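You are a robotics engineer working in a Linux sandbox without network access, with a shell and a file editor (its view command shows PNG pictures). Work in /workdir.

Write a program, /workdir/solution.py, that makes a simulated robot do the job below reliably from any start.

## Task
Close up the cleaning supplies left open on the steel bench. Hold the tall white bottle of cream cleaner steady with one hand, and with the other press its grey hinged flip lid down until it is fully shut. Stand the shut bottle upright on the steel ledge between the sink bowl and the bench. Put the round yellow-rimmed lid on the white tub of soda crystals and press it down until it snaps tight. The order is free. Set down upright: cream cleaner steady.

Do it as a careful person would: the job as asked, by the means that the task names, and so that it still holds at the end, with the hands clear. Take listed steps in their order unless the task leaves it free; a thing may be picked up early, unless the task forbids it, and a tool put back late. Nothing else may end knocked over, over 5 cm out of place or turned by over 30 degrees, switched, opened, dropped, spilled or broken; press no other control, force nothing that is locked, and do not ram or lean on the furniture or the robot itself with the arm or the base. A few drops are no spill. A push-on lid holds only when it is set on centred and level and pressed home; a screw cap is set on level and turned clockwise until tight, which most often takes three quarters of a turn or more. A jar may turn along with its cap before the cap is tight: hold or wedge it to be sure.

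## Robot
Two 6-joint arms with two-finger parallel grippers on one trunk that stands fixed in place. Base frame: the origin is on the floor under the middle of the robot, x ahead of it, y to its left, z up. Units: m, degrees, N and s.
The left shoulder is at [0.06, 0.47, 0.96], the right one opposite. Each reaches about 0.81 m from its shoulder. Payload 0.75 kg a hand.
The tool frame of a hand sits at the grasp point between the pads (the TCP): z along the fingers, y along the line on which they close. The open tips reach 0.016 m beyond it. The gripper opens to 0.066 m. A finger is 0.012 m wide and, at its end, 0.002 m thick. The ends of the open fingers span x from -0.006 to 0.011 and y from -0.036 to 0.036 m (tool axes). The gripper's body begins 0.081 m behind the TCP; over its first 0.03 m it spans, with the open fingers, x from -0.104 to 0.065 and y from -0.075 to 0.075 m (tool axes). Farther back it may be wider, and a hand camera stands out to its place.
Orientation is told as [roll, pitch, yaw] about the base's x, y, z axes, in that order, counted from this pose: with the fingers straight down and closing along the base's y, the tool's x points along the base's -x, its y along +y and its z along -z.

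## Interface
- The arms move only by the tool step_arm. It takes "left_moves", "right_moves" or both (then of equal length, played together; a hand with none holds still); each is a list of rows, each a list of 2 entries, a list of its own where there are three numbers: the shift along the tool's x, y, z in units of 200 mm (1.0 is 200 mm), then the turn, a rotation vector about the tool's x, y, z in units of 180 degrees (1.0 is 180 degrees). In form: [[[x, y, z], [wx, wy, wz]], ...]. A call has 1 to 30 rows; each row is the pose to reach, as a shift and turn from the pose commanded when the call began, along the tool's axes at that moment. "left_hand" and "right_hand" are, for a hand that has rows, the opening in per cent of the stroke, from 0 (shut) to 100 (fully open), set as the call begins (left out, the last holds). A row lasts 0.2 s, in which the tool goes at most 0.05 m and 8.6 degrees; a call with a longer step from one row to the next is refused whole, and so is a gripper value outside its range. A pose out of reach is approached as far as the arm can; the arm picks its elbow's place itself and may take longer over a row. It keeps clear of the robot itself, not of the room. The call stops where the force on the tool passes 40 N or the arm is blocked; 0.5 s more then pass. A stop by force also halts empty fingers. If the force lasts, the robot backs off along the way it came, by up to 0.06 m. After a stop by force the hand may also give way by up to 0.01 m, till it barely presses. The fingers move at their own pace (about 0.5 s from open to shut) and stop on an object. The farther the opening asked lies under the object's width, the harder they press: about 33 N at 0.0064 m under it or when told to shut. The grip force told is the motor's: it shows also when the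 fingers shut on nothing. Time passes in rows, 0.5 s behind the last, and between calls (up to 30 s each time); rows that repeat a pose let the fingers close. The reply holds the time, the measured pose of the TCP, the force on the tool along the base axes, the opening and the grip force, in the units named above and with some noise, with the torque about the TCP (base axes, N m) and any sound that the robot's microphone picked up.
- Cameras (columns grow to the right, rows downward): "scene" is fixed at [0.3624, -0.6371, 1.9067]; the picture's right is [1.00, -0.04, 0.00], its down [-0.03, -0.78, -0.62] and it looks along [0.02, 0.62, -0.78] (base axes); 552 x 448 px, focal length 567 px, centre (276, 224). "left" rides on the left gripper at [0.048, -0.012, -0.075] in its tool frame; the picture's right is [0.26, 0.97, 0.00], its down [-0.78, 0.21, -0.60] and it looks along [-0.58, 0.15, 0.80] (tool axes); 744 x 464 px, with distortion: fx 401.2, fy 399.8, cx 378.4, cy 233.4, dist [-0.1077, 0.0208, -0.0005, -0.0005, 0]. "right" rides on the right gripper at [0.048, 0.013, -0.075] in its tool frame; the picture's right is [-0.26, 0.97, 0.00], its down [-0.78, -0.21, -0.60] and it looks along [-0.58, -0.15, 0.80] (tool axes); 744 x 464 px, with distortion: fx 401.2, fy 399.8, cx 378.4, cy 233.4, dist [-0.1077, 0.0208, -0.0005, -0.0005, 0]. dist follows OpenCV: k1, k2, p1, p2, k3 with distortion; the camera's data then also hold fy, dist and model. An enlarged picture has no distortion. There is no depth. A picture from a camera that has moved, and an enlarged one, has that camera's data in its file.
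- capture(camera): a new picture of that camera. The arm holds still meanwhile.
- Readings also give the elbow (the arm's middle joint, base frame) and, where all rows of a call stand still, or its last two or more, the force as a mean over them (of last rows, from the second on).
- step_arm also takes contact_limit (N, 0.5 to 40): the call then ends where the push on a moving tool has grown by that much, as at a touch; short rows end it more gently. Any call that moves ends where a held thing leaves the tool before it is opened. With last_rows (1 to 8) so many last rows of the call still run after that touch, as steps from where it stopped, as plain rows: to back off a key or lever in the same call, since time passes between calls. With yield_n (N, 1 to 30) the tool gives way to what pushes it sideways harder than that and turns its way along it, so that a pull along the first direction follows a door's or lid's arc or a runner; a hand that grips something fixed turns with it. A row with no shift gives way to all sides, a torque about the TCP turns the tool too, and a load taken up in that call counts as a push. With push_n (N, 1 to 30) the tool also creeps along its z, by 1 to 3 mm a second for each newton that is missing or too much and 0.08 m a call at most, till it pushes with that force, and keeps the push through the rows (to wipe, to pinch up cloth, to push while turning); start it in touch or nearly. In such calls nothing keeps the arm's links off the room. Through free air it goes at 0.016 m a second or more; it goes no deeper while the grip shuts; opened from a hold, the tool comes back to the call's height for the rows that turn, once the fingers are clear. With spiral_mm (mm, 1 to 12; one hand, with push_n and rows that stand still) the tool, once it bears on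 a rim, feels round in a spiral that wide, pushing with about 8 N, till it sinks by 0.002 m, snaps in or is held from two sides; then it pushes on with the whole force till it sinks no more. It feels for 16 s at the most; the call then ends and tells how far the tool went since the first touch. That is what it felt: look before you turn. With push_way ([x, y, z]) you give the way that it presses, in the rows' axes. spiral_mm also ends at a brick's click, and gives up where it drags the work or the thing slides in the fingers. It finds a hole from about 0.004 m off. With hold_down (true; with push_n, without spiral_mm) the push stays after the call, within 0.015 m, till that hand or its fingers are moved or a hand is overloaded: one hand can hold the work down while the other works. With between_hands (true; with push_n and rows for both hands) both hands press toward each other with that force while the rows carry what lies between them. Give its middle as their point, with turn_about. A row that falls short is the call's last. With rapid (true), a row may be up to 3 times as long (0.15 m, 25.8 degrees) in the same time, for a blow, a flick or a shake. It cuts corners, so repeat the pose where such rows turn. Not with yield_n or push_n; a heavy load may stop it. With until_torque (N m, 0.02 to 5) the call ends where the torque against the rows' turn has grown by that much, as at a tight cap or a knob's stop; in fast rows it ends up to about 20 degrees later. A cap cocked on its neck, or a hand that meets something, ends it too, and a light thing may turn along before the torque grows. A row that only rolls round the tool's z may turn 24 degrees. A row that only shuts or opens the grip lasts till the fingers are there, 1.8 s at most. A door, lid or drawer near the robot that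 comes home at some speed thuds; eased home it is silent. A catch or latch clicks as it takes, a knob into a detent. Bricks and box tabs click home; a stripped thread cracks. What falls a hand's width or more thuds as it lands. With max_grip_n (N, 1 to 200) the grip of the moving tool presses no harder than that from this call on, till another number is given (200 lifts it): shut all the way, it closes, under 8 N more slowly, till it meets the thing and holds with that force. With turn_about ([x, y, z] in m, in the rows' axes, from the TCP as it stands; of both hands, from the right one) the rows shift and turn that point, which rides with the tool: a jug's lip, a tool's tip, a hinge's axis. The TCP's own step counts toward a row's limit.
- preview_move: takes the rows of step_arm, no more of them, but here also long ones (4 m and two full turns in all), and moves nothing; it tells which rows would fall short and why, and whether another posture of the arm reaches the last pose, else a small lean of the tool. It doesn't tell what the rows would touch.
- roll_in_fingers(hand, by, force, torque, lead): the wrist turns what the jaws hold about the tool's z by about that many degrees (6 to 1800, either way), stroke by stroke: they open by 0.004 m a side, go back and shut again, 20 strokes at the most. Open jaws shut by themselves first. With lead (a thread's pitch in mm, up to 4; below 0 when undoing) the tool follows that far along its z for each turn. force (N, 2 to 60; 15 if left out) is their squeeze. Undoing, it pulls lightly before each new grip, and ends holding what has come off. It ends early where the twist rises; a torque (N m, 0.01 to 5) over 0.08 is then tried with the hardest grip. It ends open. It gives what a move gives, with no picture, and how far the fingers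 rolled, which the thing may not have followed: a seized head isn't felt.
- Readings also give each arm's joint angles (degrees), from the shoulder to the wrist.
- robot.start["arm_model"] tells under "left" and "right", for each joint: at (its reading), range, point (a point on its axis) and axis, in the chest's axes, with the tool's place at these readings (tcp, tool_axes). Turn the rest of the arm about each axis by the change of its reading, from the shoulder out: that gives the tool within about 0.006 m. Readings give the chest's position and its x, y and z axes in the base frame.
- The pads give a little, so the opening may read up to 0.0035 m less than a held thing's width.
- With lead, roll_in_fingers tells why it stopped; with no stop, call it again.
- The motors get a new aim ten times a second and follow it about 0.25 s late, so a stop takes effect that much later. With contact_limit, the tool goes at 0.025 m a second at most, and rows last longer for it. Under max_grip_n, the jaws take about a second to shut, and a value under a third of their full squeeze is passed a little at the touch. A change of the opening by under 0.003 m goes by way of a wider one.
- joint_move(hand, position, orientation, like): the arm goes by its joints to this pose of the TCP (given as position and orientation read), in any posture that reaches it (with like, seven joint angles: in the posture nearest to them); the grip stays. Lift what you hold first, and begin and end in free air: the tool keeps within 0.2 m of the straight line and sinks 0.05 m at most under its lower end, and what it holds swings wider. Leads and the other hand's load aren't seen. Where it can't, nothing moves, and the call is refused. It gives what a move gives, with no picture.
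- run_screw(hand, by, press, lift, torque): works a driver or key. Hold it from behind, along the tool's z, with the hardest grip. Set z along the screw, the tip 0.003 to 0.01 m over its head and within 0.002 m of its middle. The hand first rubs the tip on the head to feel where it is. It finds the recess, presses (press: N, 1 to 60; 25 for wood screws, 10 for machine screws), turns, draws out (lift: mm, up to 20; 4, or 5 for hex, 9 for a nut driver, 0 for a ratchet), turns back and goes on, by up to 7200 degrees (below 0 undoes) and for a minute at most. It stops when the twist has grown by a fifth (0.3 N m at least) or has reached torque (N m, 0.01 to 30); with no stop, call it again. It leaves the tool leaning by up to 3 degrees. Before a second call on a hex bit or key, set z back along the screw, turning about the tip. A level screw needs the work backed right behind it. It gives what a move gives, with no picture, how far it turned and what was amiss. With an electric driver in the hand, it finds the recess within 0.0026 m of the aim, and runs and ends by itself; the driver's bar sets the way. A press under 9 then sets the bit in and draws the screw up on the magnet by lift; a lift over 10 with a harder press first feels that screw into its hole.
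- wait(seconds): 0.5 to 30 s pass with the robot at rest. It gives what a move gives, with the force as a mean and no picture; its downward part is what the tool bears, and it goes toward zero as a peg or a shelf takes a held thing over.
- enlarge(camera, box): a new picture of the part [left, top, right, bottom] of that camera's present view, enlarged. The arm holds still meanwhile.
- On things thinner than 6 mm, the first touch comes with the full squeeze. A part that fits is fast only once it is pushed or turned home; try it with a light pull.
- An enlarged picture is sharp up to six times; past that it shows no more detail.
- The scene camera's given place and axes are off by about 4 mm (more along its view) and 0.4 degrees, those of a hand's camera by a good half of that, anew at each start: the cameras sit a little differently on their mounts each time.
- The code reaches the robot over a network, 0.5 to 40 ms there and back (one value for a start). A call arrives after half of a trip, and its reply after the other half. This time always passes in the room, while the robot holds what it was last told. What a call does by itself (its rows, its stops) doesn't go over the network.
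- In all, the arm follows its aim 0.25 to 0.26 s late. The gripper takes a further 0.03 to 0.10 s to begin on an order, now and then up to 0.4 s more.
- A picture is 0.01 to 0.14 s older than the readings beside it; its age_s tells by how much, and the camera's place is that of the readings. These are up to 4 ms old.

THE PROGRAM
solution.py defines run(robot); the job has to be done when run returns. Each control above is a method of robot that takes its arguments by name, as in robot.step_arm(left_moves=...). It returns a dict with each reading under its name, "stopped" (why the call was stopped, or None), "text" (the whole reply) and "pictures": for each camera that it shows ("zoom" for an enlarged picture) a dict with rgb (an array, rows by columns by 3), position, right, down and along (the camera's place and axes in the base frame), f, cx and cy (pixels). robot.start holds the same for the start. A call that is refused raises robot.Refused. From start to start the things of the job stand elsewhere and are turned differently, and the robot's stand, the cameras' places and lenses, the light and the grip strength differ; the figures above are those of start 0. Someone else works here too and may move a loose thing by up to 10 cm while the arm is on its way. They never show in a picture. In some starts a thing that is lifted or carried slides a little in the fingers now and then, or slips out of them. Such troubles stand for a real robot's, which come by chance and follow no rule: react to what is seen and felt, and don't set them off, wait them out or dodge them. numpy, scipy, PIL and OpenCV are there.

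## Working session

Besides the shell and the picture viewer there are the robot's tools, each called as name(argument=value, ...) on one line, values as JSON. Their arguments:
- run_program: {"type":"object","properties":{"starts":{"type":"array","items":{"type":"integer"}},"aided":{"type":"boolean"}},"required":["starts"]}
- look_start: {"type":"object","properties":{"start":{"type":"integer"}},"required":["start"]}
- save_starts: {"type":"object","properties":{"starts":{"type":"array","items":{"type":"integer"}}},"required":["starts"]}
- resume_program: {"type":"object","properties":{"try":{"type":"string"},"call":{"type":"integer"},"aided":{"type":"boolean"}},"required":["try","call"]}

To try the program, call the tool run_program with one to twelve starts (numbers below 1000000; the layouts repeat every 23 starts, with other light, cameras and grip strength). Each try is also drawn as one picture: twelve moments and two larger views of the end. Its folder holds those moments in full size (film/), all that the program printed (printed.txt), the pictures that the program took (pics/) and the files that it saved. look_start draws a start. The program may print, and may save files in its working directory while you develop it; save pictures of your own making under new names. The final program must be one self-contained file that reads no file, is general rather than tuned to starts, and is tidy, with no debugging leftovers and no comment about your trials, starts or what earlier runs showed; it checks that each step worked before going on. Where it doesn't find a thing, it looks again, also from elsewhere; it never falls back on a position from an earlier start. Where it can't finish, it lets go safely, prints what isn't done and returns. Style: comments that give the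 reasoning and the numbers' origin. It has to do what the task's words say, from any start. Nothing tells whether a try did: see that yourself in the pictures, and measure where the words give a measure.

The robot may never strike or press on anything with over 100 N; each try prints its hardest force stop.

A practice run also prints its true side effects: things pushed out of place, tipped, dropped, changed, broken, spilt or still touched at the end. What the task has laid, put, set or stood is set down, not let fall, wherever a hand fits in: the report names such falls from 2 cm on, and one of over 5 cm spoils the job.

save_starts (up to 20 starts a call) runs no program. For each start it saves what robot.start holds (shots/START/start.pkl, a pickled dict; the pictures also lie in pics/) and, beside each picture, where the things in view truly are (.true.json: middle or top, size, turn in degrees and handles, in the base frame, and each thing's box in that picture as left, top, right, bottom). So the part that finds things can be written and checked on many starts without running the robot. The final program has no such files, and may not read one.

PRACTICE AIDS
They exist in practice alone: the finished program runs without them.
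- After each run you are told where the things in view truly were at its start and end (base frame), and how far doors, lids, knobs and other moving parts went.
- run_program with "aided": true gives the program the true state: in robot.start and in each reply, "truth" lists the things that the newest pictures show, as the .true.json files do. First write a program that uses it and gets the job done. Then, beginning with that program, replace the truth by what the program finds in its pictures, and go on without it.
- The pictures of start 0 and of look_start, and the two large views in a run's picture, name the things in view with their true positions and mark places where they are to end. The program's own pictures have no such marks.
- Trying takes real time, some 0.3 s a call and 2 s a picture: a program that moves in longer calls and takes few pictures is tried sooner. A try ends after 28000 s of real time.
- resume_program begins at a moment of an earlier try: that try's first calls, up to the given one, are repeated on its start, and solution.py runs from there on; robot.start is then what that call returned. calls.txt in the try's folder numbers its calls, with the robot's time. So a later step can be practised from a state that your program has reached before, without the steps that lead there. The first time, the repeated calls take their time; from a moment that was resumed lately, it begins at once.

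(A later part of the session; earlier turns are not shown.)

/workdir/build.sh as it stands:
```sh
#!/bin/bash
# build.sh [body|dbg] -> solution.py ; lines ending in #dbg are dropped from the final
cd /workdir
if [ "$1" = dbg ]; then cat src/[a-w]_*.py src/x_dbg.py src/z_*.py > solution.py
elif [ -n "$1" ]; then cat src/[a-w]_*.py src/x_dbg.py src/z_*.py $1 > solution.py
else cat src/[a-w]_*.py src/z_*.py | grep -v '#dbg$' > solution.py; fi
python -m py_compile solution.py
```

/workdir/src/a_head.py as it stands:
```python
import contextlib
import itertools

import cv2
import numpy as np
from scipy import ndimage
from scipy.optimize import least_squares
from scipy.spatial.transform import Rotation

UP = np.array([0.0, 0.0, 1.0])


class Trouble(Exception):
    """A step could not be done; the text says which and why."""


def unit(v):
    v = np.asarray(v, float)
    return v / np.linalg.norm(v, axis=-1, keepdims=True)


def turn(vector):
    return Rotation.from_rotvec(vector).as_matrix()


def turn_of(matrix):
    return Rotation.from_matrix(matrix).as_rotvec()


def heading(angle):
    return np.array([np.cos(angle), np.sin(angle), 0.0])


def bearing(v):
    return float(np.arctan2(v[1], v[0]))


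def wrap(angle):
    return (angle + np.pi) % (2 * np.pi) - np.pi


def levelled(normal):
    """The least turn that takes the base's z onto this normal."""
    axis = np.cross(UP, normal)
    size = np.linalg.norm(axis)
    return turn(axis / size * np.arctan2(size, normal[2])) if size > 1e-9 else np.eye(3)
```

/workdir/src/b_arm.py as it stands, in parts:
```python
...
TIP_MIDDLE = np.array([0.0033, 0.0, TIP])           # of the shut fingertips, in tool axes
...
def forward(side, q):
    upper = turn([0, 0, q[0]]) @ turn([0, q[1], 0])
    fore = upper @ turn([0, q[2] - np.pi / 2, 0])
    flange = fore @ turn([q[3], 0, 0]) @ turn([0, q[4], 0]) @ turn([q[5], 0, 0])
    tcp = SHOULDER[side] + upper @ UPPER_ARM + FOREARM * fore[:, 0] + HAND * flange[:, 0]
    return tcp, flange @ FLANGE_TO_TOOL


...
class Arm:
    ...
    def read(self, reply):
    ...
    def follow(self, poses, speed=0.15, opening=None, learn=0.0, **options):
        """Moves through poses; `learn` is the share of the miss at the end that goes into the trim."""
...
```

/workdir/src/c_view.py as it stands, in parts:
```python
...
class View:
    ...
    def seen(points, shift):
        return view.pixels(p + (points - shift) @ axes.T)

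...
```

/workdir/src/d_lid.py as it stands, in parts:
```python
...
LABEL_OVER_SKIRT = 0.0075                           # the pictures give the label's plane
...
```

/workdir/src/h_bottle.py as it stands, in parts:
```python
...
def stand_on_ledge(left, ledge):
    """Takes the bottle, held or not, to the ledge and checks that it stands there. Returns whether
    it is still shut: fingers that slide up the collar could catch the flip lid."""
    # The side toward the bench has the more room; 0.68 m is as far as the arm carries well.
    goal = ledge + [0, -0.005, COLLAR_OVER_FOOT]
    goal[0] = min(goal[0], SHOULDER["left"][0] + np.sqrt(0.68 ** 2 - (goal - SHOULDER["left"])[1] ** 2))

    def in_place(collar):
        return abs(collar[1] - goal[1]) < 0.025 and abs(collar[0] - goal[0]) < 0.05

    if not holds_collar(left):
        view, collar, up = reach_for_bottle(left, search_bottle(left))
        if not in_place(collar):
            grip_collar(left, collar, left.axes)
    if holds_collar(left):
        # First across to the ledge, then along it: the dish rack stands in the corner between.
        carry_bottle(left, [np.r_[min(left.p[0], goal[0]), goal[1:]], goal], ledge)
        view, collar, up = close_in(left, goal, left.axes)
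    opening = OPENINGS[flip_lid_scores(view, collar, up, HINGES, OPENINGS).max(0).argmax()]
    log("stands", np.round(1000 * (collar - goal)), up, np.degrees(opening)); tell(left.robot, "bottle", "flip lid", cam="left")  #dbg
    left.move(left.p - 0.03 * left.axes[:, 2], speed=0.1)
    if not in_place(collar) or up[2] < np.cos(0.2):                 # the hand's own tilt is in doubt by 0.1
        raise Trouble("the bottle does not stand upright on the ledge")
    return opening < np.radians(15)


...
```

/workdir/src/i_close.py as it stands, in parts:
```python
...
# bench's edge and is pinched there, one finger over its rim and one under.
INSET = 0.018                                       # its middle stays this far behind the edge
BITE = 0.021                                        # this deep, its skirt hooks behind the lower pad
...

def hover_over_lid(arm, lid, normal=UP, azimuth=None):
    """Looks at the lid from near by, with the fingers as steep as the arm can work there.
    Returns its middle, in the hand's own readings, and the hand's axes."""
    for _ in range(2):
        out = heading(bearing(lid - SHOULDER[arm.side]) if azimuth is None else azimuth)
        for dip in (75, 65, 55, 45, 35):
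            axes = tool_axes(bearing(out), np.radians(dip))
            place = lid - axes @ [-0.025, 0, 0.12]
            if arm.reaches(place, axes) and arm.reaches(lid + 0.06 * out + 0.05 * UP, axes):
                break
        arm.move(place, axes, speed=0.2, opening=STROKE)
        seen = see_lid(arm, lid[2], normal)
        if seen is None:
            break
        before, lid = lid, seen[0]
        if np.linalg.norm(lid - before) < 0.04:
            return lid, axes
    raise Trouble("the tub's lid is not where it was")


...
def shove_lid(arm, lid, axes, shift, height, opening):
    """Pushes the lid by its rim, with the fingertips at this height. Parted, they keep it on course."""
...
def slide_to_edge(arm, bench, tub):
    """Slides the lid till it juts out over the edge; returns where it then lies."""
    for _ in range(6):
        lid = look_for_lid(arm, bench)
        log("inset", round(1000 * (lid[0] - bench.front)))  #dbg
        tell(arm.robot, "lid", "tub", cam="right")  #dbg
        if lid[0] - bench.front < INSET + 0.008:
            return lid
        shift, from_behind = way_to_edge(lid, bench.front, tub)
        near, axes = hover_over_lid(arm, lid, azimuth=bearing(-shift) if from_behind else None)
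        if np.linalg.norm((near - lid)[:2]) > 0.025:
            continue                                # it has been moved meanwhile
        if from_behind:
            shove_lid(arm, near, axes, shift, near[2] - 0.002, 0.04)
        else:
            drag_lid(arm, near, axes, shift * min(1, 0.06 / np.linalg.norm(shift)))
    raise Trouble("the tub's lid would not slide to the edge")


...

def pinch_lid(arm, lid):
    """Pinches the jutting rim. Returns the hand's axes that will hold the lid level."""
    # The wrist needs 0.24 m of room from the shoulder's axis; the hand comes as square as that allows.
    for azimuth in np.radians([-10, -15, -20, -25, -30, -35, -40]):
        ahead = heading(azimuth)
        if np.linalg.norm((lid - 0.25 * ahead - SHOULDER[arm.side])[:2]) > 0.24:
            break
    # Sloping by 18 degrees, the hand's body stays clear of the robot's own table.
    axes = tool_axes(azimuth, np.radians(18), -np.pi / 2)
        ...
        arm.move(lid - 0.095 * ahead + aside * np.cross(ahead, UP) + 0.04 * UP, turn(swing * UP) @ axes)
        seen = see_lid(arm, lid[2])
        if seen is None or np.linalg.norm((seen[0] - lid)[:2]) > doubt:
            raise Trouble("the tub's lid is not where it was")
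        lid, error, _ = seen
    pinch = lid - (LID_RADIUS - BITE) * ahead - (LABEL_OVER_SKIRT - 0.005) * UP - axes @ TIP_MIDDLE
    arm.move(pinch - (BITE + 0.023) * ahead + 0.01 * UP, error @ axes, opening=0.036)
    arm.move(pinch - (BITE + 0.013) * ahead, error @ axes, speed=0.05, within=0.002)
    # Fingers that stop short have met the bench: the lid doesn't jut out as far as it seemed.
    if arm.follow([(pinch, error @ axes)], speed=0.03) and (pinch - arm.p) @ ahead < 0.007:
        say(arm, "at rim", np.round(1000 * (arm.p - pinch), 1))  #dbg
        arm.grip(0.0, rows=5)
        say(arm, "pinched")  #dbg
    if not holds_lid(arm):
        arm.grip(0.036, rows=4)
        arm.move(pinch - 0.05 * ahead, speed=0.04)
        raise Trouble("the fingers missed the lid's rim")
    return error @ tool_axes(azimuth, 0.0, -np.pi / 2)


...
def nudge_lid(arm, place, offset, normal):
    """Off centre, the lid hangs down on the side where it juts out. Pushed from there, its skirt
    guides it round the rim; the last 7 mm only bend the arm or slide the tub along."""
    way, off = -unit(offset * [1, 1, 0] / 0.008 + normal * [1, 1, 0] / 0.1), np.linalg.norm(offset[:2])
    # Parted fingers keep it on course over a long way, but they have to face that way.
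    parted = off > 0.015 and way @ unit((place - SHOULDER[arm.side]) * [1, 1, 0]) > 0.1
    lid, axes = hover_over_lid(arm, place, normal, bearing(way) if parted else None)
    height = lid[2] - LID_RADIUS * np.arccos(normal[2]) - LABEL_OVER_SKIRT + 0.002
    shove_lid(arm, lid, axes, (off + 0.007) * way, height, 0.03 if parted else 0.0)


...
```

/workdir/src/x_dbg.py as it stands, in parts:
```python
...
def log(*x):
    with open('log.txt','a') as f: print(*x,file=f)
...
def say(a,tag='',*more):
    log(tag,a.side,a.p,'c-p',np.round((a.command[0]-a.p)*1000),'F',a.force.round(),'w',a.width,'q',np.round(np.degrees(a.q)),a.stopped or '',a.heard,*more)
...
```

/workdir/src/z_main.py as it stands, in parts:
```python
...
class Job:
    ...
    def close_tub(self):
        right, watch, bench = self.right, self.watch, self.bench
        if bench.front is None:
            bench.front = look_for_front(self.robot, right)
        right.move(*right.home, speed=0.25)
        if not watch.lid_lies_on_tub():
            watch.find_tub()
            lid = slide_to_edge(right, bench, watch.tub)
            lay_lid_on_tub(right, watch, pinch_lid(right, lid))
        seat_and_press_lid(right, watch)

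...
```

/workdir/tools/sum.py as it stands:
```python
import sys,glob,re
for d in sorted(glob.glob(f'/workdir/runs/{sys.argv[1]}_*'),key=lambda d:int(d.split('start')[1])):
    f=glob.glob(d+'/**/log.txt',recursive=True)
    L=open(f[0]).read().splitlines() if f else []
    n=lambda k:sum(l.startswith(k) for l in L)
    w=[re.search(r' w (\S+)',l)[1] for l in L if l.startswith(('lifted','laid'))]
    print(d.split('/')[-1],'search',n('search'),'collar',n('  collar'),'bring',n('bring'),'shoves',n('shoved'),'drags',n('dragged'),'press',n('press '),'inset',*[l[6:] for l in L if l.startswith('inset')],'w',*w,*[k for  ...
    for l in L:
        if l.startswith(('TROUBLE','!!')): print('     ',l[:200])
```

```bash
cd /workdir && cat > tools/shoves.py <<'E'
import sys,glob,re,numpy as np
exec(open('/workdir/src/a_head.py').read()); exec(open('/workdir/src/b_arm.py').read().split('class Arm')[0])
def nums(s): return [float(x) for x in re.findall(r'-?\d+\.\d*|-?\d+',s)]
for d in sorted(sum((glob.glob(f'/workdir/runs/{r}_*') for r in sys.argv[1:]),[])):
    L=open(d+'/log.txt').read().splitlines()
    k=[i for i,l in enumerate(L) if l.startswith('pinched')]
    L=L[:k[0]] if k else L
    for i,l in enumerate(L):
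        if l.startswith('shoved'):
            q=np.radians(nums(re.search(r' q \[([^]]*)\]',l)[1])); ax=forward('right',q)[1]; dip=np.degrees(np.arcsin(-ax[2,2]))
            a=[np.array(nums(x)) for x in re.findall(r'\[([^]]*)\]',l)]; tip=a[0]+ax@TIP_MIDDLE; shift=a[-1]/1000
            near=[np.array(nums(x)) for x in re.findall(r'\[([^]]*)\]',L[i-1])]
            surv=[x for x in L[:i-1] if x.startswith('  lid')][-1]; aft=next(x for x in L[i:] if x.startswith('  lid'))
            b,c=[np.array(nums(re.search(r'\[([^]]*)\]',x)[1])) for x in (surv,aft)]
            print(d[-11:],f'dip {dip:.0f} tip-label {1000*(tip[2]-near[0][2]):5.1f} tilt',near[1],'shift',a[-1][:2],'lid miss',np.round(1000*(c-b-shift))[:2],'F',a[2])
E
python tools/shoves.py 040 041 042
```

```text
040_start40 dip 74 tip-label   0.3 tilt [-2.4  1.1] shift [-117.   -0.] lid miss [-1.  0.] F [14.  5. -1.]
040_start41 dip 74 tip-label   0.1 tilt [ 1.4 -3.7] shift [-115.   -0.] lid miss [ 1. -3.] F [11.  9. -3.]
040_start42 dip 75 tip-label   0.7 tilt [1.  0.2] shift [-113.   -0.] lid miss [-1. -1.] F [13.  8.  0.]
040_start43 dip 74 tip-label  -1.7 tilt [1.1 1.1] shift [-118.   -0.] lid miss [-3. -2.] F [11. 10. -2.]
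040_start44 dip 75 tip-label   0.7 tilt [-3.1  0.7] shift [-112.   -0.] lid miss [-1.  1.] F [13.  6. -0.]
040_start45 dip 75 tip-label  -1.3 tilt [ 0.4 -6.7] shift [-113.   -0.] lid miss [-3. -9.] F [12.  5. -1.]
040_start46 dip 75 tip-label  -5.8 tilt [ 2.4 -2. ] shift [-114.   23.] lid miss [-4. -4.] F [13.  8. -0.]
040_start47 dip 75 tip-label  -1.3 tilt [-0.8  1.7] shift [-115.   -0.] lid miss [2. 0.] F [12.  9. -3.]
040_start48 dip 75 tip-label  -0.1 tilt [0.3 0.9] shift [-113.   -0.] lid miss [-2.  1.] F [12.  8. -2.]
040_start49 dip 75 tip-label  -1.2 tilt [-0.3 -2.3] shift [-115.   -0.] lid miss [-3. -3.] F [10. 11. -3.]
040_start50 dip 75 tip-label  -1.2 tilt [2.3 0.6] shift [-113.   -0.] lid miss [-1. -4.] F [12.  7. -3.]
040_start51 dip 73 tip-label   0.4 tilt [ 1.2 -3. ] shift [-113.  -23.] lid miss [ 1. -2.] F [13.  8. -1.]
041_start40 dip 74 tip-label  -2.6 tilt [-2.4  1. ] shift [-117.   -0.] lid miss [-1.  0.] F [13.  6. -4.]
041_start41 dip 75 tip-label  -0.9 tilt [ 1.5 -3.7] shift [-114.   -0.] lid miss [ 3. -7.] F [11.  9. -1.]
041_start44 dip 75 tip-label  -0.4 tilt [-3.   0.7] shift [-113.   -0.] lid miss [-1.  0.] F [14.  6. -2.]
041_start47 dip 74 tip-label  -1.2 tilt [-0.7  1.7] shift [-112.   -0.] lid miss [ 0. -1.] F [13.  9. -3.]
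041_start51 dip 75 tip-label  -0.3 tilt [ 1.2 -3. ] shift [-114.  -23.] lid miss [-2. -4.] F [13.  7.  0.]
042_start52 dip 75 tip-label  -1.4 tilt [ 1.9 -4.5] shift [-115.   -0.] lid miss [-2. -3.] F [13.  5. -2.]
042_start53 dip 74 tip-label  -0.5 tilt [-0.5 -0.1] shift [-119.   -0.] lid miss [-2.  1.] F [15.  6. -0.]
042_start54 dip 74 tip-label   2.3 tilt [ 2.3 -4.9] shift [-114.   -0.] lid miss [ 21. -24.] F [14.  8.  0.]
042_start54 dip 75 tip-label  -1.9 tilt [ 2.9 -4.6] shift [-21.  -0.] lid miss [-9. -3.] F [12.  8. -1.]
042_start55 dip 75 tip-label  -0.0 tilt [-0.3  2.3] shift [-114.   -0.] lid miss [0. 3.] F [13.  8. -2.]
042_start56 dip 75 tip-label   0.1 tilt [-1.7  0.6] shift [-113.   -0.] lid miss [-1.  3.] F [13.  8.  1.]
042_start57 dip 75 tip-label   0.6 tilt [-1.   0.6] shift [-115.   -0.] lid miss [-0.  2.] F [14.  6. -1.]
042_start58 dip 75 tip-label   0.9 tilt [ 0.1 -1.3] shift [-114.   -0.] lid miss [ 0. -3.] F [10.  7. -3.]
042_start59 dip 74 tip-label  -5.0 tilt [-2.7 -1.2] shift [-113.   -0.] lid miss [-2. -1.] F [10.  9.  2.]
042_start60 dip 74 tip-label   0.4 tilt [ 0.8 -4.2] shift [-112.   -0.] lid miss [-1. -5.] F [12.  8. -0.]
042_start61 dip 75 tip-label  -0.5 tilt [-1.9  4. ] shift [-120.  -12.] lid miss [-0.  1.] F [14. 10. -1.]
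042_start62 dip 74 tip-label   0.5 tilt [-0.2 -0.8] shift [-115.   -0.] lid miss [-4. -2.] F [11. 11. -2.]
042_start63 dip 74 tip-label   0.4 tilt [-2.5  1. ] shift [-117.   -0.] lid miss [-3.  3.] F [15.  5. -1.]
```

```bash
cd /workdir && python - <<'E'
p='src/i_close.py'; s=open(p).read()
def sub(a,b):
    global s
    assert s.count(a)==1,(a,s.count(a))
    s=s.replace(a,b)
sub("INSET = 0.018                                       # its middle stays this far behind the edge",
    "INSET = 0.021                                       # of its middle; the edge is rounded for 0.008 m")
sub('''def hover_over_lid(arm, lid, normal=UP, azimuth=None):
    """Looks at the lid from near by, with the fingers as steep as the arm can work there.
    Returns its middle, in the hand's own readings, and the hand's axes."""''',
'''def hover_over_lid(arm, lid, normal=UP, azimuth=None, steepest=75):
    """Looks at the lid from near by, with the fingers as steep as the arm can work there. Returns
    its middle, in the hand's own readings, and axes that put both fingertips at one height."""''')
sub("for dip in (75, 65, 55, 45, 35):","for dip in range(steepest, 30, -10):")
sub('''            return lid, axes
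''','''            return lid, turn(turn_of(seen[1]) @ out * out) @ axes
''')
sub("shove_lid(arm, near, axes, shift, near[2] - 0.002, 0.04)","shove_lid(arm, near, axes, shift, near[2] - LABEL_OVER_SKIRT / 2, 0.04)")
sub("def pinch_lid(arm, lid):","def pinch_lid(arm, lid, bench):")
sub('''    # Fingers that stop short have met the bench: the lid doesn't jut out as far as it seemed.
    if arm.follow(''','''    if arm.follow(''')
sub('''        say(arm, "pinched")  #dbg
''','''        say(arm, "pinched")  #dbg
    else:                                           # the fingers have met the bench: it is nearer than it seemed
        bench.front -= 0.005
''')
sub('''    lid, axes = hover_over_lid(arm, place, normal, bearing(way) if parted else None)
''','''    # Its low side has to rise as it goes. Steeper fingers overhang and hold it down, so that it jams.
    lid, axes = hover_over_lid(arm, place, normal, bearing(way) if parted else None, steepest=60)
''')
sub("- LABEL_OVER_SKIRT + 0.002\n","- LABEL_OVER_SKIRT + 0.003\n")
open(p,'w').write(s)
p='src/z_main.py'; s=open(p).read()
sub("pinch_lid(right, lid))","pinch_lid(right, lid, bench))")
open(p,'w').write(s)
p='src/h_bottle.py'; s=open(p).read()
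sub("abs(collar[1] - goal[1]) < 0.025 and","abs(collar[1] - goal[1]) < 0.03 and")
sub("up[2] < np.cos(0.2):                 # the hand's own tilt is in doubt by 0.1","up[2] < np.cos(0.25):                # the hand's own tilt is in doubt by 0.15")
open(p,'w').write(s)
E
./build.sh dbg
```

```text
(no output)
```

run_program(starts=[54,59,64,65,66,67,68,69,70,71,72,73])

```text
start 54: the program ran to its end; ended at 204 s after 123 calls; force stops 0; side effects: none; picture: runs/043_start54/film.png
truly, at the start (base frame, m): cream cleaner bottle middle [0.526, 0.044, 1.036], turned -58.0 degrees; cream cleaner flip lid middle [0.53, 0.056, 1.193], turned to 50.0 degrees (shut 0.0, open 165.0); sink ledge top [0.69, 0.245, 0.88], turned -90.0 degrees; soda crystals tub middle [0.464, -0.12, 0.942], turned 132.0 degrees; lid middle [0.47, -0.28, 0.893], turned -90.0 degrees; teaspoon middle [0.63, -0.585, 0.895], turned -88.0 degrees
truly, at the end (base frame, m): cream cleaner bottle middle [0.684, 0.239, 1.028], turned -38.0 degrees; cream cleaner flip lid middle [0.684, 0.238, 1.177], turned to -0.0 degrees (shut 0.0, open 165.0); soda crystals tub middle [0.467, -0.119, 0.942], turned 132.0 degrees
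truly, parts that move: cream cleaner flip lid turns from 0 (shut) to 165 (open) degrees: 50 at the start, -0 to 50 on the way, -0 at the end; dish soap dispenser push pad slides from 0 (shut) to 12 (open) mm: -0 at the start, -0 to -0 on the way, -0 at the end; tap spout turns from -55 (shut) to 55 (open) degrees: 0 at the start, 0 to 0 on the way, 0 at the end; spray trigger turns from 0 (shut) to 20 (open) degrees: -0 at the start, -0 to -0 on the way, -0 at the end; glasswasher start button slides from 0 (shut) to 2 (open) mm: -0 at the start, -0 to -0 on the way, -0 at the end; top drawer slides from 0 (shut) to 420 (open) mm: 0 at the start, 0 to 0 on the way, 0 at the end; glasswasher program dial turns from 0 (shut) to 240 (open) degrees: 0 at the start, 0 to 0 on the way, 0 at the end
All done.

start 59: the program ran to its end; ended at 211 s after 149 calls; force stops 0; side effects: none; picture: runs/043_start59/film.png
truly, at the start (base frame, m): cream cleaner bottle middle [0.419, 0.114, 1.036], turned 131.0 degrees; cream cleaner flip lid middle [0.417, 0.102, 1.193], turned to 50.0 degrees (shut 0.0, open 165.0); soda crystals tub middle [0.372, -0.075, 0.942], turned 40.0 degrees; teaspoon middle [0.53, -0.535, 0.895], turned -88.0 degrees; lid middle [0.37, -0.23, 0.893], turned -90.0 degrees; dish brush middle [0.578, -0.43, 0.908], turned 86.0 degrees; cereal bowl middle [0.585, -0.68, 0.922], turned -90.0 degrees
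truly, at the end (base frame, m): cream cleaner bottle middle [0.603, 0.287, 1.028], turned 139.0 degrees; cream cleaner flip lid middle [0.603, 0.287, 1.177], turned to -0.0 degrees (shut 0.0, open 165.0); sink ledge top [0.59, 0.295, 0.88], turned -90.0 degrees; soda crystals tub middle [0.372, -0.075, 0.942], turned 40.0 degrees; teaspoon middle [0.53, -0.535, 0.895], turned -88.0 degrees; cereal bowl middle [0.585, -0.68, 0.922], turned -90.0 degrees
truly, parts that move: cream cleaner flip lid turns from 0 (shut) to 165 (open) degrees: 50 at the start, -0 to 50 on the way, -0 at the end; dish soap dispenser push pad slides from 0 (shut) to 12 (open) mm: -0 at the start, -0 to -0 on the way, -0 at the end; spray trigger turns from 0 (shut) to 20 (open) degrees: -0 at the start, -0 to -0 on the way, -0 at the end; tap spout turns from -55 (shut) to 55 (open) degrees: 0 at the start, 0 to 0 on the way, 0 at the end; glasswasher program dial turns from 0 (shut) to 240 (open) degrees: 0 at the start, 0 to 0 on the way, 0 at the end; top drawer slides from 0 (shut) to 420 (open) mm: 0 at the start, 0 to 0 on the way, 0 at the end
close_bottle: the bottle slipped out of the fingers
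All done.

start 64: the program ran to its end; ended at 191 s after 125 calls; force stops 0; side effects: none; picture: runs/043_start64/film.png
truly, at the start (base frame, m): cream cleaner bottle middle [0.49, 0.076, 1.036], turned -2.0 degrees; cream cleaner flip lid middle [0.483, 0.086, 1.193], turned to 50.0 degrees (shut 0.0, open 165.0); sink ledge top [0.59, 0.245, 0.88], turned -90.0 degrees; soda crystals tub middle [0.362, -0.144, 0.942], turned 5.0 degrees; lid middle [0.37, -0.28, 0.893], turned -90.0 degrees; teaspoon middle [0.53, -0.585, 0.895], turned -88.0 degrees; dish brush middle [0.578, -0.48, 0.908], turned 86.0 degrees
truly, at the end (base frame, m): cream cleaner bottle middle [0.589, 0.233, 1.028], turned 19.0 degrees; cream cleaner flip lid middle [0.589, 0.232, 1.177], turned to -0.0 degrees (shut 0.0, open 165.0); sink ledge top [0.59, 0.245, 0.88], turned -90.0 degrees; soda crystals tub middle [0.363, -0.143, 0.942], turned 5.0 degrees; teaspoon middle [0.53, -0.585, 0.895], turned -88.0 degrees; cereal bowl middle [0.585, -0.73, 0.922], turned -90.0 degrees
truly, parts that move: cream cleaner flip lid turns from 0 (shut) to 165 (open) degrees: 50 at the start, -0 to 50 on the way, -0 at the end; dish soap dispenser push pad slides from 0 (shut) to 12 (open) mm: -0 at the start, -0 to -0 on the way, -0 at the end; spray trigger turns from 0 (shut) to 20 (open) degrees: -0 at the start, -0 to -0 on the way, -0 at the end; tap spout turns from -55 (shut) to 55 (open) degrees: 0 at the start, 0 to 0 on the way, 0 at the end; glasswasher start button slides from 0 (shut) to 2 (open) mm: -0 at the start, -0 to -0 on the way, -0 at the end; glasswasher program dial turns from 0 (shut) to 240 (open) degrees: 0 at the start, 0 to 0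 on the way, 0 at the end; top drawer slides from 0 (shut) to 420 (open) mm: 0 at the start, 0 to 0 on the way, 0 at the end
All done.

start 65: the program ran to its end; ended at 187 s after 124 calls; force stops 0; side effects: none; picture: runs/043_start65/film.png
truly, at the start (base frame, m): cream cleaner bottle middle [0.513, 0.085, 1.036], turned 54.0 degrees; cream cleaner flip lid middle [0.501, 0.085, 1.193], turned to 50.0 degrees (shut 0.0, open 165.0); sink ledge top [0.64, 0.245, 0.88], turned -90.0 degrees; soda crystals tub middle [0.387, -0.108, 0.942], turned 132.0 degrees; lid middle [0.42, -0.28, 0.893], turned -90.0 degrees; teaspoon middle [0.58, -0.585, 0.895], turned -88.0 degrees; dish brush middle [0.628, -0.48, 0.908], turned 86.0 degrees
truly, at the end (base frame, m): cream cleaner bottle middle [0.642, 0.245, 1.028], turned 74.0 degrees; cream cleaner flip lid middle [0.642, 0.245, 1.177], turned to -0.0 degrees (shut 0.0, open 165.0); soda crystals tub middle [0.389, -0.107, 0.942], turned 132.0 degrees; folding stool middle [0.049, 0.662, 0.518], turned -90.0 degrees
truly, parts that move: cream cleaner flip lid turns from 0 (shut) to 165 (open) degrees: 50 at the start, -0 to 50 on the way, -0 at the end; dish soap dispenser push pad slides from 0 (shut) to 12 (open) mm: -0 at the start, -0 to -0 on the way, -0 at the end; tap lever turns from 0 (shut) to 38 (open) degrees: 0 at the start, 0 to 0 on the way, 0 at the end; tap spout turns from -55 (shut) to 55 (open) degrees: 0 at the start, 0 to 0 on the way, 0 at the end; spray trigger turns from 0 (shut) to 20 (open) degrees: -0 at the start, -0 to -0 on the way, -0 at the end; glasswasher program dial turns from 0 (shut) to 240 (open) degrees: 0 at the start, 0 to 0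 on the way, 0 at the end; glasswasher power button slides from 0 (shut) to 2 (open) mm: -0 at the start, -0 to -0 on the way, -0 at the end
All done.

start 66: the program ran to its end; ended at 177 s after 103 calls; force stops 0; side effects: none; picture: runs/043_start66/film.png
truly, at the start (base frame, m): cream cleaner bottle middle [0.375, -0.027, 1.036], turned -87.0 degrees; cream cleaner flip lid middle [0.384, -0.019, 1.193], turned to 50.0 degrees (shut 0.0, open 165.0); soda crystals tub middle [0.48, -0.08, 0.942], turned -87.0 degrees; lid middle [0.42, -0.23, 0.893], turned -90.0 degrees; teaspoon middle [0.58, -0.535, 0.895], turned -88.0 degrees; dish brush middle [0.628, -0.43, 0.908], turned 86.0 degrees
truly, at the end (base frame, m): cream cleaner bottle middle [0.638, 0.281, 1.028], turned -42.0 degrees; cream cleaner flip lid middle [0.638, 0.28, 1.177], turned to -0.0 degrees (shut 0.0, open 165.0); soda crystals tub middle [0.483, -0.078, 0.942], turned -87.0 degrees; teaspoon middle [0.58, -0.535, 0.895], turned -88.0 degrees
truly, parts that move: cream cleaner flip lid turns from 0 (shut) to 165 (open) degrees: 50 at the start, -0 to 50 on the way, -0 at the end; dish soap dispenser push pad slides from 0 (shut) to 12 (open) mm: -0 at the start, -0 to -0 on the way, -0 at the end; tap spout turns from -55 (shut) to 55 (open) degrees: 0 at the start, 0 to 0 on the way, 0 at the end; spray trigger turns from 0 (shut) to 20 (open) degrees: -0 at the start, -0 to -0 on the way, -0 at the end; glasswasher program dial turns from 0 (shut) to 240 (open) degrees: 0 at the start, 0 to 0 on the way, 0 at the end; top drawer slides from 0 (shut) to 420 (open) mm: 0 at the start, 0 to 0 on the way, 0 at the end
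All done.

start 67: the program ran to its end; ended at 150 s after 102 calls; force stops 0; side effects: none; picture: runs/043_start67/film.png
truly, at the start (base frame, m): cream cleaner bottle middle [0.35, -0.001, 1.036], turned -113.0 degrees; cream cleaner flip lid middle [0.362, 0.002, 1.193], turned to 50.0 degrees (shut 0.0, open 165.0); sink ledge top [0.64, 0.195, 0.88], turned -90.0 degrees; soda crystals tub middle [0.422, -0.179, 0.942], turned 169.0 degrees; lid middle [0.42, -0.33, 0.893], turned -90.0 degrees; dish brush middle [0.628, -0.53, 0.908], turned 86.0 degrees; teaspoon middle [0.58, -0.635, 0.895], turned -88.0 degrees
truly, at the end (base frame, m): cream cleaner bottle middle [0.657, 0.195, 1.028], turned -89.0 degrees; cream cleaner flip lid middle [0.657, 0.195, 1.177], turned to -0.0 degrees (shut 0.0, open 165.0); soda crystals tub middle [0.423, -0.179, 0.942], turned 169.0 degrees; teaspoon middle [0.58, -0.635, 0.895], turned -88.0 degrees
truly, parts that move: cream cleaner flip lid turns from 0 (shut) to 165 (open) degrees: 50 at the start, -0 to 50 on the way, -0 at the end; spray trigger turns from 0 (shut) to 20 (open) degrees: -0 at the start, -0 to -0 on the way, -0 at the end; tap spout turns from -55 (shut) to 55 (open) degrees: 0 at the start, 0 to 0 on the way, 0 at the end; dish soap dispenser push pad slides from 0 (shut) to 12 (open) mm: -0 at the start, -0 to -0 on the way, -0 at the end
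All done.

start 68: the program ran to its end; ended at 181 s after 124 calls; force stops 0; side effects: none; picture: runs/043_start68/film.png
truly, at the start (base frame, m): cream cleaner bottle middle [0.533, 0.014, 1.036], turned -171.0 degrees; cream cleaner flip lid middle [0.542, 0.006, 1.193], turned to 50.0 degrees (shut 0.0, open 165.0); sink ledge top [0.64, 0.195, 0.88], turned -90.0 degrees; soda crystals tub middle [0.393, -0.126, 0.942], turned 25.0 degrees; lid middle [0.42, -0.33, 0.893], turned -90.0 degrees; dish brush middle [0.628, -0.53, 0.908], turned 86.0 degrees; teaspoon middle [0.58, -0.635, 0.895], turned -88.0 degrees
truly, at the end (base frame, m): cream cleaner bottle middle [0.622, 0.187, 1.028], turned -140.0 degrees; cream cleaner flip lid middle [0.621, 0.187, 1.177], turned to -0.0 degrees (shut 0.0, open 165.0); soda crystals tub middle [0.394, -0.126, 0.942], turned 25.0 degrees; teaspoon middle [0.58, -0.635, 0.895], turned -88.0 degrees
truly, parts that move: cream cleaner flip lid turns from 0 (shut) to 165 (open) degrees: 50 at the start, -0 to 50 on the way, -0 at the end; dish soap dispenser push pad slides from 0 (shut) to 12 (open) mm: -0 at the start, -0 to -0 on the way, -0 at the end; tap lever turns from 0 (shut) to 38 (open) degrees: 0 at the start, 0 to 0 on the way, 0 at the end; tap spout turns from -55 (shut) to 55 (open) degrees: 0 at the start, 0 to 0 on the way, 0 at the end; spray trigger turns from 0 (shut) to 20 (open) degrees: -0 at the start, -0 to -0 on the way, -0 at the end; glasswasher program dial turns from 0 (shut) to 240 (open) degrees: 0 at the start, 0 to 0 on the way, 0 at the end; top drawer slides from 0 (shut) to 420 (open) mm: 0 at the start, 0 to 0 on the way, 0 at the end
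All done.

start 69: the program ran to its end; ended at 162 s after 106 calls; force stops 1, the hardest at 40 N; side effects: none; picture: runs/043_start69/film.png
truly, at the start (base frame, m): cream cleaner bottle middle [0.472, -0.05, 1.036], turned -175.0 degrees; cream cleaner flip lid middle [0.48, -0.059, 1.193], turned to 50.0 degrees (shut 0.0, open 165.0); sink ledge top [0.69, 0.245, 0.88], turned -90.0 degrees; soda crystals tub middle [0.53, -0.15, 0.942], turned -90.0 degrees; lid middle [0.47, -0.28, 0.893], turned -90.0 degrees; teaspoon middle [0.63, -0.585, 0.895], turned -88.0 degrees
truly, at the end (base frame, m): cream cleaner bottle middle [0.686, 0.264, 1.028], turned -140.0 degrees; cream cleaner flip lid middle [0.686, 0.264, 1.177], turned to -0.0 degrees (shut 0.0, open 165.0); sink ledge top [0.69, 0.245, 0.88], turned -90.0 degrees; soda crystals tub middle [0.532, -0.148, 0.942], turned -90.0 degrees; folding stool middle [0.099, 0.662, 0.518], turned -90.0 degrees
truly, parts that move: cream cleaner flip lid turns from 0 (shut) to 165 (open) degrees: 50 at the start, -0 to 50 on the way, -0 at the end; dish soap dispenser push pad slides from 0 (shut) to 12 (open) mm: -0 at the start, -0 to -0 on the way, -0 at the end; spray trigger turns from 0 (shut) to 20 (open) degrees: -0 at the start, -0 to -0 on the way, -0 at the end; tap lever turns from 0 (shut) to 38 (open) degrees: 0 at the start, 0 to 0 on the way, 0 at the end; tap spout turns from -55 (shut) to 55 (open) degrees: 0 at the start, 0 to 0 on the way, 0 at the end; glasswasher start button slides from 0 (shut) to 2 (open) mm: -0 at the start, -0 to -0 on the way, -0 at the end; glasswasher program dial turns from 0 (shut) to 240 (open) degrees: 0 at the start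, 0 to 0 on the way, 0 at the end; glasswasher power button slides from 0 (shut) to 2 (open) mm: -0 at the start, -0 to -0 on the way, -0 at the end
All done.

start 70: the program ran to its end; ended at 182 s after 105 calls; force stops 0; side effects: none; picture: runs/043_start70/film.png
truly, at the start (base frame, m): cream cleaner bottle middle [0.36, 0.032, 1.036], turned 147.0 degrees; cream cleaner flip lid middle [0.361, 0.02, 1.193], turned to 50.0 degrees (shut 0.0, open 165.0); sink ledge top [0.59, 0.245, 0.88], turned -90.0 degrees; soda crystals tub middle [0.389, -0.103, 0.942], turned 105.0 degrees; lid middle [0.37, -0.28, 0.893], turned -90.0 degrees; dish brush middle [0.578, -0.48, 0.908], turned 86.0 degrees; teaspoon middle [0.53, -0.585, 0.895], turned -88.0 degrees
truly, at the end (base frame, m): cream cleaner bottle middle [0.595, 0.236, 1.028], turned 179.0 degrees; cream cleaner flip lid middle [0.594, 0.236, 1.177], turned to -0.0 degrees (shut 0.0, open 165.0); soda crystals tub middle [0.39, -0.102, 0.942], turned 105.0 degrees; teaspoon middle [0.53, -0.585, 0.895], turned -88.0 degrees; cereal bowl middle [0.585, -0.73, 0.922], turned -90.0 degrees; folding stool middle [-0.001, 0.662, 0.518], turned -90.0 degrees
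truly, parts that move: cream cleaner flip lid turns from 0 (shut) to 165 (open) degrees: 50 at the start, -0 to 50 on the way, -0 at the end; dish soap dispenser push pad slides from 0 (shut) to 12 (open) mm: -0 at the start, -0 to -0 on the way, -0 at the end; spray trigger turns from 0 (shut) to 20 (open) degrees: -0 at the start, -0 to -0 on the way, -0 at the end; tap lever turns from 0 (shut) to 38 (open) degrees: 0 at the start, 0 to 0 on the way, 0 at the end; tap spout turns from -55 (shut) to 55 (open) degrees: 0 at the start, 0 to 0 on the way, 0 at the end; glasswasher program dial turns from 0 (shut) to 240 (open) degrees: 0 at the start, 0 to 0 on the way, 0 at the end
All done.

start 71: the program ran to its end; ended at 154 s after 103 calls; force stops 0; side effects: none; picture: runs/043_start71/film.png
truly, at the start (base frame, m): cream cleaner bottle middle [0.441, 0.019, 1.036], turned -128.0 degrees; cream cleaner flip lid middle [0.453, 0.019, 1.193], turned to 50.0 degrees (shut 0.0, open 165.0); sink ledge top [0.64, 0.245, 0.88], turned -90.0 degrees; soda crystals tub middle [0.349, -0.135, 0.942], turned 0.0 degrees; lid middle [0.42, -0.28, 0.893], turned -90.0 degrees; teaspoon middle [0.58, -0.585, 0.895], turned -88.0 degrees; dish brush middle [0.628, -0.48, 0.908], turned 86.0 degrees
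truly, at the end (base frame, m): cream cleaner bottle middle [0.646, 0.23, 1.028], turned -94.0 degrees; cream cleaner flip lid middle [0.646, 0.23, 1.177], turned to -0.0 degrees (shut 0.0, open 165.0); sink ledge top [0.64, 0.245, 0.88], turned -90.0 degrees; soda crystals tub middle [0.35, -0.135, 0.942], turned 0.0 degrees; teaspoon middle [0.58, -0.585, 0.895], turned -88.0 degrees
truly, parts that move: cream cleaner flip lid turns from 0 (shut) to 165 (open) degrees: 50 at the start, -0 to 50 on the way, -0 at the end; dish soap dispenser push pad slides from 0 (shut) to 12 (open) mm: -0 at the start, -0 to -0 on the way, -0 at the end; spray trigger turns from 0 (shut) to 20 (open) degrees: -0 at the start, -0 to -0 on the way, -0 at the end; tap lever turns from 0 (shut) to 38 (open) degrees: 0 at the start, 0 to 0 on the way, 0 at the end; tap spout turns from -55 (shut) to 55 (open) degrees: 0 at the start, 0 to 0 on the way, 0 at the end; top drawer slides from 0 (shut) to 420 (open) mm: 0 at the start, 0 to 0 on the way, 0 at the end; glasswasher start button slides from 0 (shut) to 2 (open) mm: -0 at the start, -0 to -0 on the way, -0 at the end; glasswasher program dial turns from 0 (shut) to 240 (open) degrees: 0 at the start, 0 to 0 on the way, 0 at the end
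All done.

start 72: the program ran to its end; ended at 200 s after 122 calls; force stops 0; side effects: none; picture: runs/043_start72/film.png
truly, at the start (base frame, m): cream cleaner bottle middle [0.416, 0.089, 1.036], turned -179.0 degrees; cream cleaner flip lid middle [0.424, 0.079, 1.193], turned to 50.0 degrees (shut 0.0, open 165.0); sink ledge top [0.59, 0.295, 0.88], turned -90.0 degrees; soda crystals tub middle [0.37, -0.062, 0.942], turned -161.0 degrees; teaspoon middle [0.53, -0.535, 0.895], turned -88.0 degrees; lid middle [0.37, -0.23, 0.893], turned -90.0 degrees; dish brush middle [0.578, -0.43, 0.908], turned 86.0 degrees; cereal bowl middle [0.585, -0.68, 0.922], turned -90.0 degrees
truly, at the end (base frame, m): cream cleaner bottle middle [0.585, 0.282, 1.028], turned -150.0 degrees; cream cleaner flip lid middle [0.585, 0.283, 1.177], turned to -0.0 degrees (shut 0.0, open 165.0); soda crystals tub middle [0.37, -0.062, 0.942], turned -162.0 degrees; teaspoon middle [0.53, -0.535, 0.895], turned -88.0 degrees; cereal bowl middle [0.585, -0.68, 0.922], turned -90.0 degrees
truly, parts that move: cream cleaner flip lid turns from 0 (shut) to 165 (open) degrees: 50 at the start, -0 to 50 on the way, -0 at the end; dish soap dispenser push pad slides from 0 (shut) to 12 (open) mm: -0 at the start, -0 to -0 on the way, -0 at the end; spray trigger turns from 0 (shut) to 20 (open) degrees: -0 at the start, -0 to -0 on the way, -0 at the end; tap lever turns from 0 (shut) to 38 (open) degrees: 0 at the start, 0 to 0 on the way, 0 at the end; tap spout turns from -55 (shut) to 55 (open) degrees: 0 at the start, 0 to 0 on the way, 0 at the end; glasswasher program dial turns from 0 (shut) to 240 (open) degrees: 0 at the start, 0 to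 0 on the way, 0 at the end
All done.

start 73: the program ran to its end; ended at 233 s after 187 calls; force stops 0; side effects: none; picture: runs/043_start73/film.png
truly, at the start (base frame, m): cream cleaner bottle middle [0.4, 0.021, 1.036], turned -22.0 degrees; cream cleaner flip lid middle [0.397, 0.033, 1.193], turned to 50.0 degrees (shut 0.0, open 165.0); soda crystals tub middle [0.359, -0.134, 0.942], turned -109.0 degrees; lid middle [0.37, -0.28, 0.893], turned -90.0 degrees; teaspoon middle [0.53, -0.585, 0.895], turned -88.0 degrees; dish brush middle [0.578, -0.48, 0.908], turned 86.0 degrees
truly, at the end (base frame, m): cream cleaner bottle middle [0.584, 0.24, 1.028], turned -1.0 degrees; soda crystals tub middle [0.36, -0.134, 0.942], turned -109.0 degrees; teaspoon middle [0.53, -0.585, 0.895], turned -88.0 degrees; cereal bowl middle [0.585, -0.73, 0.922], turned -90.0 degrees; folding stool middle [-0.001, 0.662, 0.518], turned -90.0 degrees
truly, parts that move: cream cleaner flip lid turns from 0 (shut) to 165 (open) degrees: 50 at the start, -0 to 50 on the way, -0 at the end; dish soap dispenser push pad slides from 0 (shut) to 12 (open) mm: -0 at the start, -0 to -0 on the way, -0 at the end; spray trigger turns from 0 (shut) to 20 (open) degrees: -0 at the start, -0 to -0 on the way, -0 at the end; tap spout turns from -55 (shut) to 55 (open) degrees: 0 at the start, 0 to 0 on the way, 0 at the end; top drawer slides from 0 (shut) to 420 (open) mm: 0 at the start, 0 to 0 on the way, 0 at the end
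close_tub: the tub is no longer to be seen
close_tub: the tub's lid is not to be seen on the bench
close_tub: the tub's lid is not to be seen on the bench
close_tub: the tub's lid is not to be seen on the bench
close_tub: the tub's lid is not to be seen on the bench
Not done: the tub is not closed
```

```bash
cd /workdir; python tools/sum.py 043; python tools/nudges.py 043; python tools/shoves.py 043; sed -n '/^stands/,$p' runs/043_start73/log.txt | sed -E 's/ q \[[^]]*\]//; s/np.float64//g; s/array//g' | cut -c1-170 | head -48; ls runs/043_start73/pics/*zoom.png
```

```text
043_start54 search 1 collar 14 bring 1 shoves 2 drags 0 press 2 inset 133 17 w 0.0055 0.0056 click snap
043_start59 search 2 collar 18 bring 1 shoves 2 drags 0 press 2 inset 131 15 w 0.0057 0.0056 click snap
      !! ['stopped in row 12 (left hand): the held thing left the tool; the commanded pose is now the measured one']
      TROUBLE close_bottle: Trouble('the bottle slipped out of the fingers')
043_start64 search 1 collar 15 bring 1 shoves 2 drags 0 press 1 inset 133 15 w 0.0056 0.0056 click snap
043_start65 search 1 collar 14 bring 1 shoves 2 drags 0 press 2 inset 131 18 w 0.0053 0.0053 click snap
043_start66 search 1 collar 9 bring 0 shoves 2 drags 0 press 2 inset 141 18 w 0.0056 0.0057 click snap
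043_start67 search 1 collar 9 bring 0 shoves 2 drags 0 press 1 inset 130 19 w 0.0058 0.0059 click snap
043_start68 search 1 collar 14 bring 1 shoves 2 drags 0 press 1 inset 138 14 w 0.0058 0.0059 click snap
043_start69 search 1 collar 9 bring 0 shoves 2 drags 0 press 1 inset 132 16 w 0.0052 0.0053 click snap
      !! ['stopped in row 4 (left hand): the force on the tool passed its limit at 40 N (the readings are from after the stop); the commanded pose is now the measured one']
043_start70 search 1 collar 10 bring 0 shoves 2 drags 0 press 1 inset 129 21 w 0.0057 0.0057 click snap
043_start71 search 1 collar 10 bring 0 shoves 2 drags 0 press 1 inset 131 20 w 0.0056 0.0057 click snap
043_start72 search 1 collar 14 bring 1 shoves 2 drags 0 press 1 inset 133 17 w 0.0055 0.0056 click snap
043_start73 search 1 collar 10 bring 0 shoves 2 drags 0 press 0 inset 134 17 w 0.0051 0.0052 click
      TROUBLE close_tub: Trouble('the tub is no longer to be seen')
      TROUBLE close_tub: Trouble("the tub's lid is not to be seen on the bench")
      TROUBLE close_tub: Trouble("the tub's lid is not to be seen on the bench")
      TROUBLE close_tub: Trouble("the tub's lid is not to be seen on the bench")
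      TROUBLE close_tub: Trouble("the tub's lid is not to be seen on the bench")
043_start54 dip60 tub4 SEAT
043_start59 dip60 tub1 SEAT
043_start64 dip60 tub2 SEAT
043_start65 dip60 tub3 SEAT
043_start66 dip50 tub2 SEAT
043_start67 dip60 tub3 SEAT
043_start68 dip60 tub1 SEAT
043_start69 dip51 tub2 SEAT
043_start70 dip60 tub1 SEAT
043_start71 dip60 tub2 SEAT
043_start72 dip60 tub1 SEAT
043_start73 
043_start54 dip 74 tip-label  -0.5 tilt [ 2.4 -4.9] shift [-112.   -0.] lid miss [-3. -3.] F [14.  6.  0.]
043_start59 dip 75 tip-label  -5.2 tilt [-2.8 -1.1] shift [-110.   -0.] lid miss [-2.  0.] F [10. 10. -0.]
043_start64 dip 75 tip-label  -2.5 tilt [ 1.5 -3.3] shift [-112.   -0.] lid miss [-4. -5.] F [12.  8. -4.]
043_start65 dip 74 tip-label  -1.8 tilt [ 0.6 -0.5] shift [-110.   -0.] lid miss [-3.  0.] F [14.  9. -0.]
043_start66 dip 75 tip-label  -2.0 tilt [1.5 1. ] shift [-120.   -0.] lid miss [-3. -1.] F [12.  9. -1.]
043_start67 dip 75 tip-label  -2.2 tilt [-2.7  0.5] shift [-109.   -0.] lid miss [-2.  1.] F [13.  6. -3.]
043_start68 dip 73 tip-label  -1.4 tilt [ 0.7 -6.6] shift [-117.   -0.] lid miss [-7. -6.] F [13.  4.  1.]
043_start69 dip 76 tip-label  -5.3 tilt [ 2.4 -2.1] shift [-111.   11.] lid miss [-4. -1.] F [14.  7. -0.]
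043_start70 dip 74 tip-label  -2.6 tilt [-1.1  1.7] shift [-108.   -0.] lid miss [-0. -2.] F [12.  9. -3.]
043_start71 dip 74 tip-label  -0.6 tilt [0.4 1.2] shift [-110.   -0.] lid miss [-1.  2.] F [13.  8. -2.]
043_start72 dip 75 tip-label  -1.6 tilt [ 0.1 -2.4] shift [-112.   -0.] lid miss [-4. -3.] F [ 9.  7. -4.]
043_start73 dip 75 tip-label  -2.2 tilt [2.5 0.5] shift [-113.   -0.] lid miss [-1. -2.] F [11.  8. -1.]
stands [ 7.  3. -2.] [0.0102 0.0279 0.9996] 0.0
tub 0.87 None
tub 0.5 None
tub 0.43 None
tub 0.9 (([ 0.3498, -0.1333,  0.9938]), ([0.024 , 0.0026, 0.9997]))
  lid [ 0.3697 -0.2861  0.8997] [2.6 0.5] 240
edges [0.236] [0.6098]
inset 134
  lid [ 0.3715 -0.2878  0.8947] [2.5 0.5] 232
shoved right [ 0.3172 -0.2878  0.9088] c-p [-1.  0.  6.] F [11.  8. -1.] w 0.0402  heard: click [-113.   -0.   -0.]
  lid [ 0.2553 -0.2878  0.9002] [3.1 0.7] 240
edges [0.238] [0.3486]
inset 17
  lid [ 0.2609 -0.2947  0.9025] [-0.9  0.6] 214
  lid [ 0.2613 -0.2941  0.9025] [-1.1  0.3] 199
at rim right [ 0.2122 -0.2777  0.9051] c-p [1. 0. 4.] F [-4. 11. -9.] w 0.036  heard: click [ 0.5 -0.3  0.2]
pinched right [ 0.2129 -0.2773  0.9067] c-p [ 0. -0.  3.] F [-3.  7. -0.] w 0.0126  heard: click
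lifted right [ 0.2842 -0.2965  1.0644] c-p [ 2. -1.  8.] F [-1. -2. -9.] w 0.0051  heard: click
  sight 0.02 [((0.46), ([1., 1.]))]
  watch: lid (([-46.,  15.,  53.]), ([9.4, 1. ]), 218)
  sight 0.02 [((0.46), ([1., 0.]))]
  watch: lid (([-46. ,  15.6,  52.9]), ([9.5, 1. ]), 220)
  gap 43.2 miss [-19.1  13.2   0. ]
  sight 0.02 [((0.52), ([0., 1.]))]
  watch: lid (([-27.5,   1. ,  51.5]), ([9.8, 1.2]), 215)
  gap 41.7 miss [-0.6 -1.4  0. ]
  sight 0.02 [((0.41), ([0., 1.]))]
  sight 0.13 [((0.28), ([0., 0.])), ((0.21), ([130.,  67.])), ((0.19), ([130., 112.]))]
  sight 0.02 [((0.4), ([0., 1.]))]
  watch: lid (([-26.4,   1.3,  22.7]), ([9.9, 1.2]), 221)
  gap 12.9 miss [ 0.5 -1.1  0. ]
laid right [ 0.2879 -0.1373  1.0193] c-p [-0. -0. -1.] F [-1.  2.  7.] w 0.0052  heard: click
  sight 0.02 [((0.58), ([0., 1.]))]
  watch: lid (([-30.1,   2.5,   3.4]), ([-8.4,  1.2]), 222)
  lid [ 0.3334 -0.1434  1.0006] [-6.8  2.3] 240
shoved right [ 0.2998 -0.1377  1.0039] c-p [7. 2. 7.] F [ -9. -14.  -3.] w 0.0303  heard: click [37. -4. -0.]
  sight 0.02 [((0.11), ([-4., 14.]))]
  sight 0.13 [((0.2), ([130.,  67.])), ((0.19), ([130., 109.])), ((0.18), ([130.,  27.]))]
  sight 0.02 [((0.22), ([141.,  58.]))]
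TROUBLE close_tub: Trouble('the tub is no longer to be seen')
  sight 0.02 [((0.11), ([-4., 14.]))]
  sight 0.13 [((0.2), ([130.,  67.])), ((0.19), ([130., 114.])), ((0.18), ([130.,  27.]))]
  sight 0.02 [((0.22), ([141.,  58.]))]
tub 0.64 None
tub 0.49 None
tub 0.44 None
tub 0.75 (([ 0.3594, -0.1592,  0.9719]), ([-0.0357,  0.0255,  0.999 ]))
  lid [ 0.3622 -0.1418  1.003 ] [2.4 0.9] 194
runs/043_start73/pics/060_zoom.png
runs/043_start73/pics/061_zoom.png
runs/043_start73/pics/062_zoom.png
runs/043_start73/pics/065_zoom.png
runs/043_start73/pics/094_zoom.png
runs/043_start73/pics/095_zoom.png
runs/043_start73/pics/097_zoom.png
runs/043_start73/pics/099_zoom.png
runs/043_start73/pics/100_zoom.png
runs/043_start73/pics/101_zoom.png
runs/043_start73/pics/112_zoom.png
runs/043_start73/pics/122_zoom.png
runs/043_start73/pics/123_zoom.png
runs/043_start73/pics/124_zoom.png
runs/043_start73/pics/128_zoom.png
runs/043_start73/pics/129_zoom.png
runs/043_start73/pics/130_zoom.png
runs/043_start73/pics/132_zoom.png
runs/043_start73/pics/133_zoom.png
runs/043_start73/pics/134_zoom.png
runs/043_start73/pics/137_zoom.png
runs/043_start73/pics/153_zoom.png
runs/043_start73/pics/154_zoom.png
runs/043_start73/pics/155_zoom.png
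runs/043_start73/pics/157_zoom.png
runs/043_start73/pics/173_zoom.png
runs/043_start73/pics/174_zoom.png
runs/043_start73/pics/175_zoom.png
runs/043_start73/pics/177_zoom.png
runs/043_start73/pics/193_zoom.png
runs/043_start73/pics/194_zoom.png
runs/043_start73/pics/195_zoom.png
runs/043_start73/pics/197_zoom.png
```

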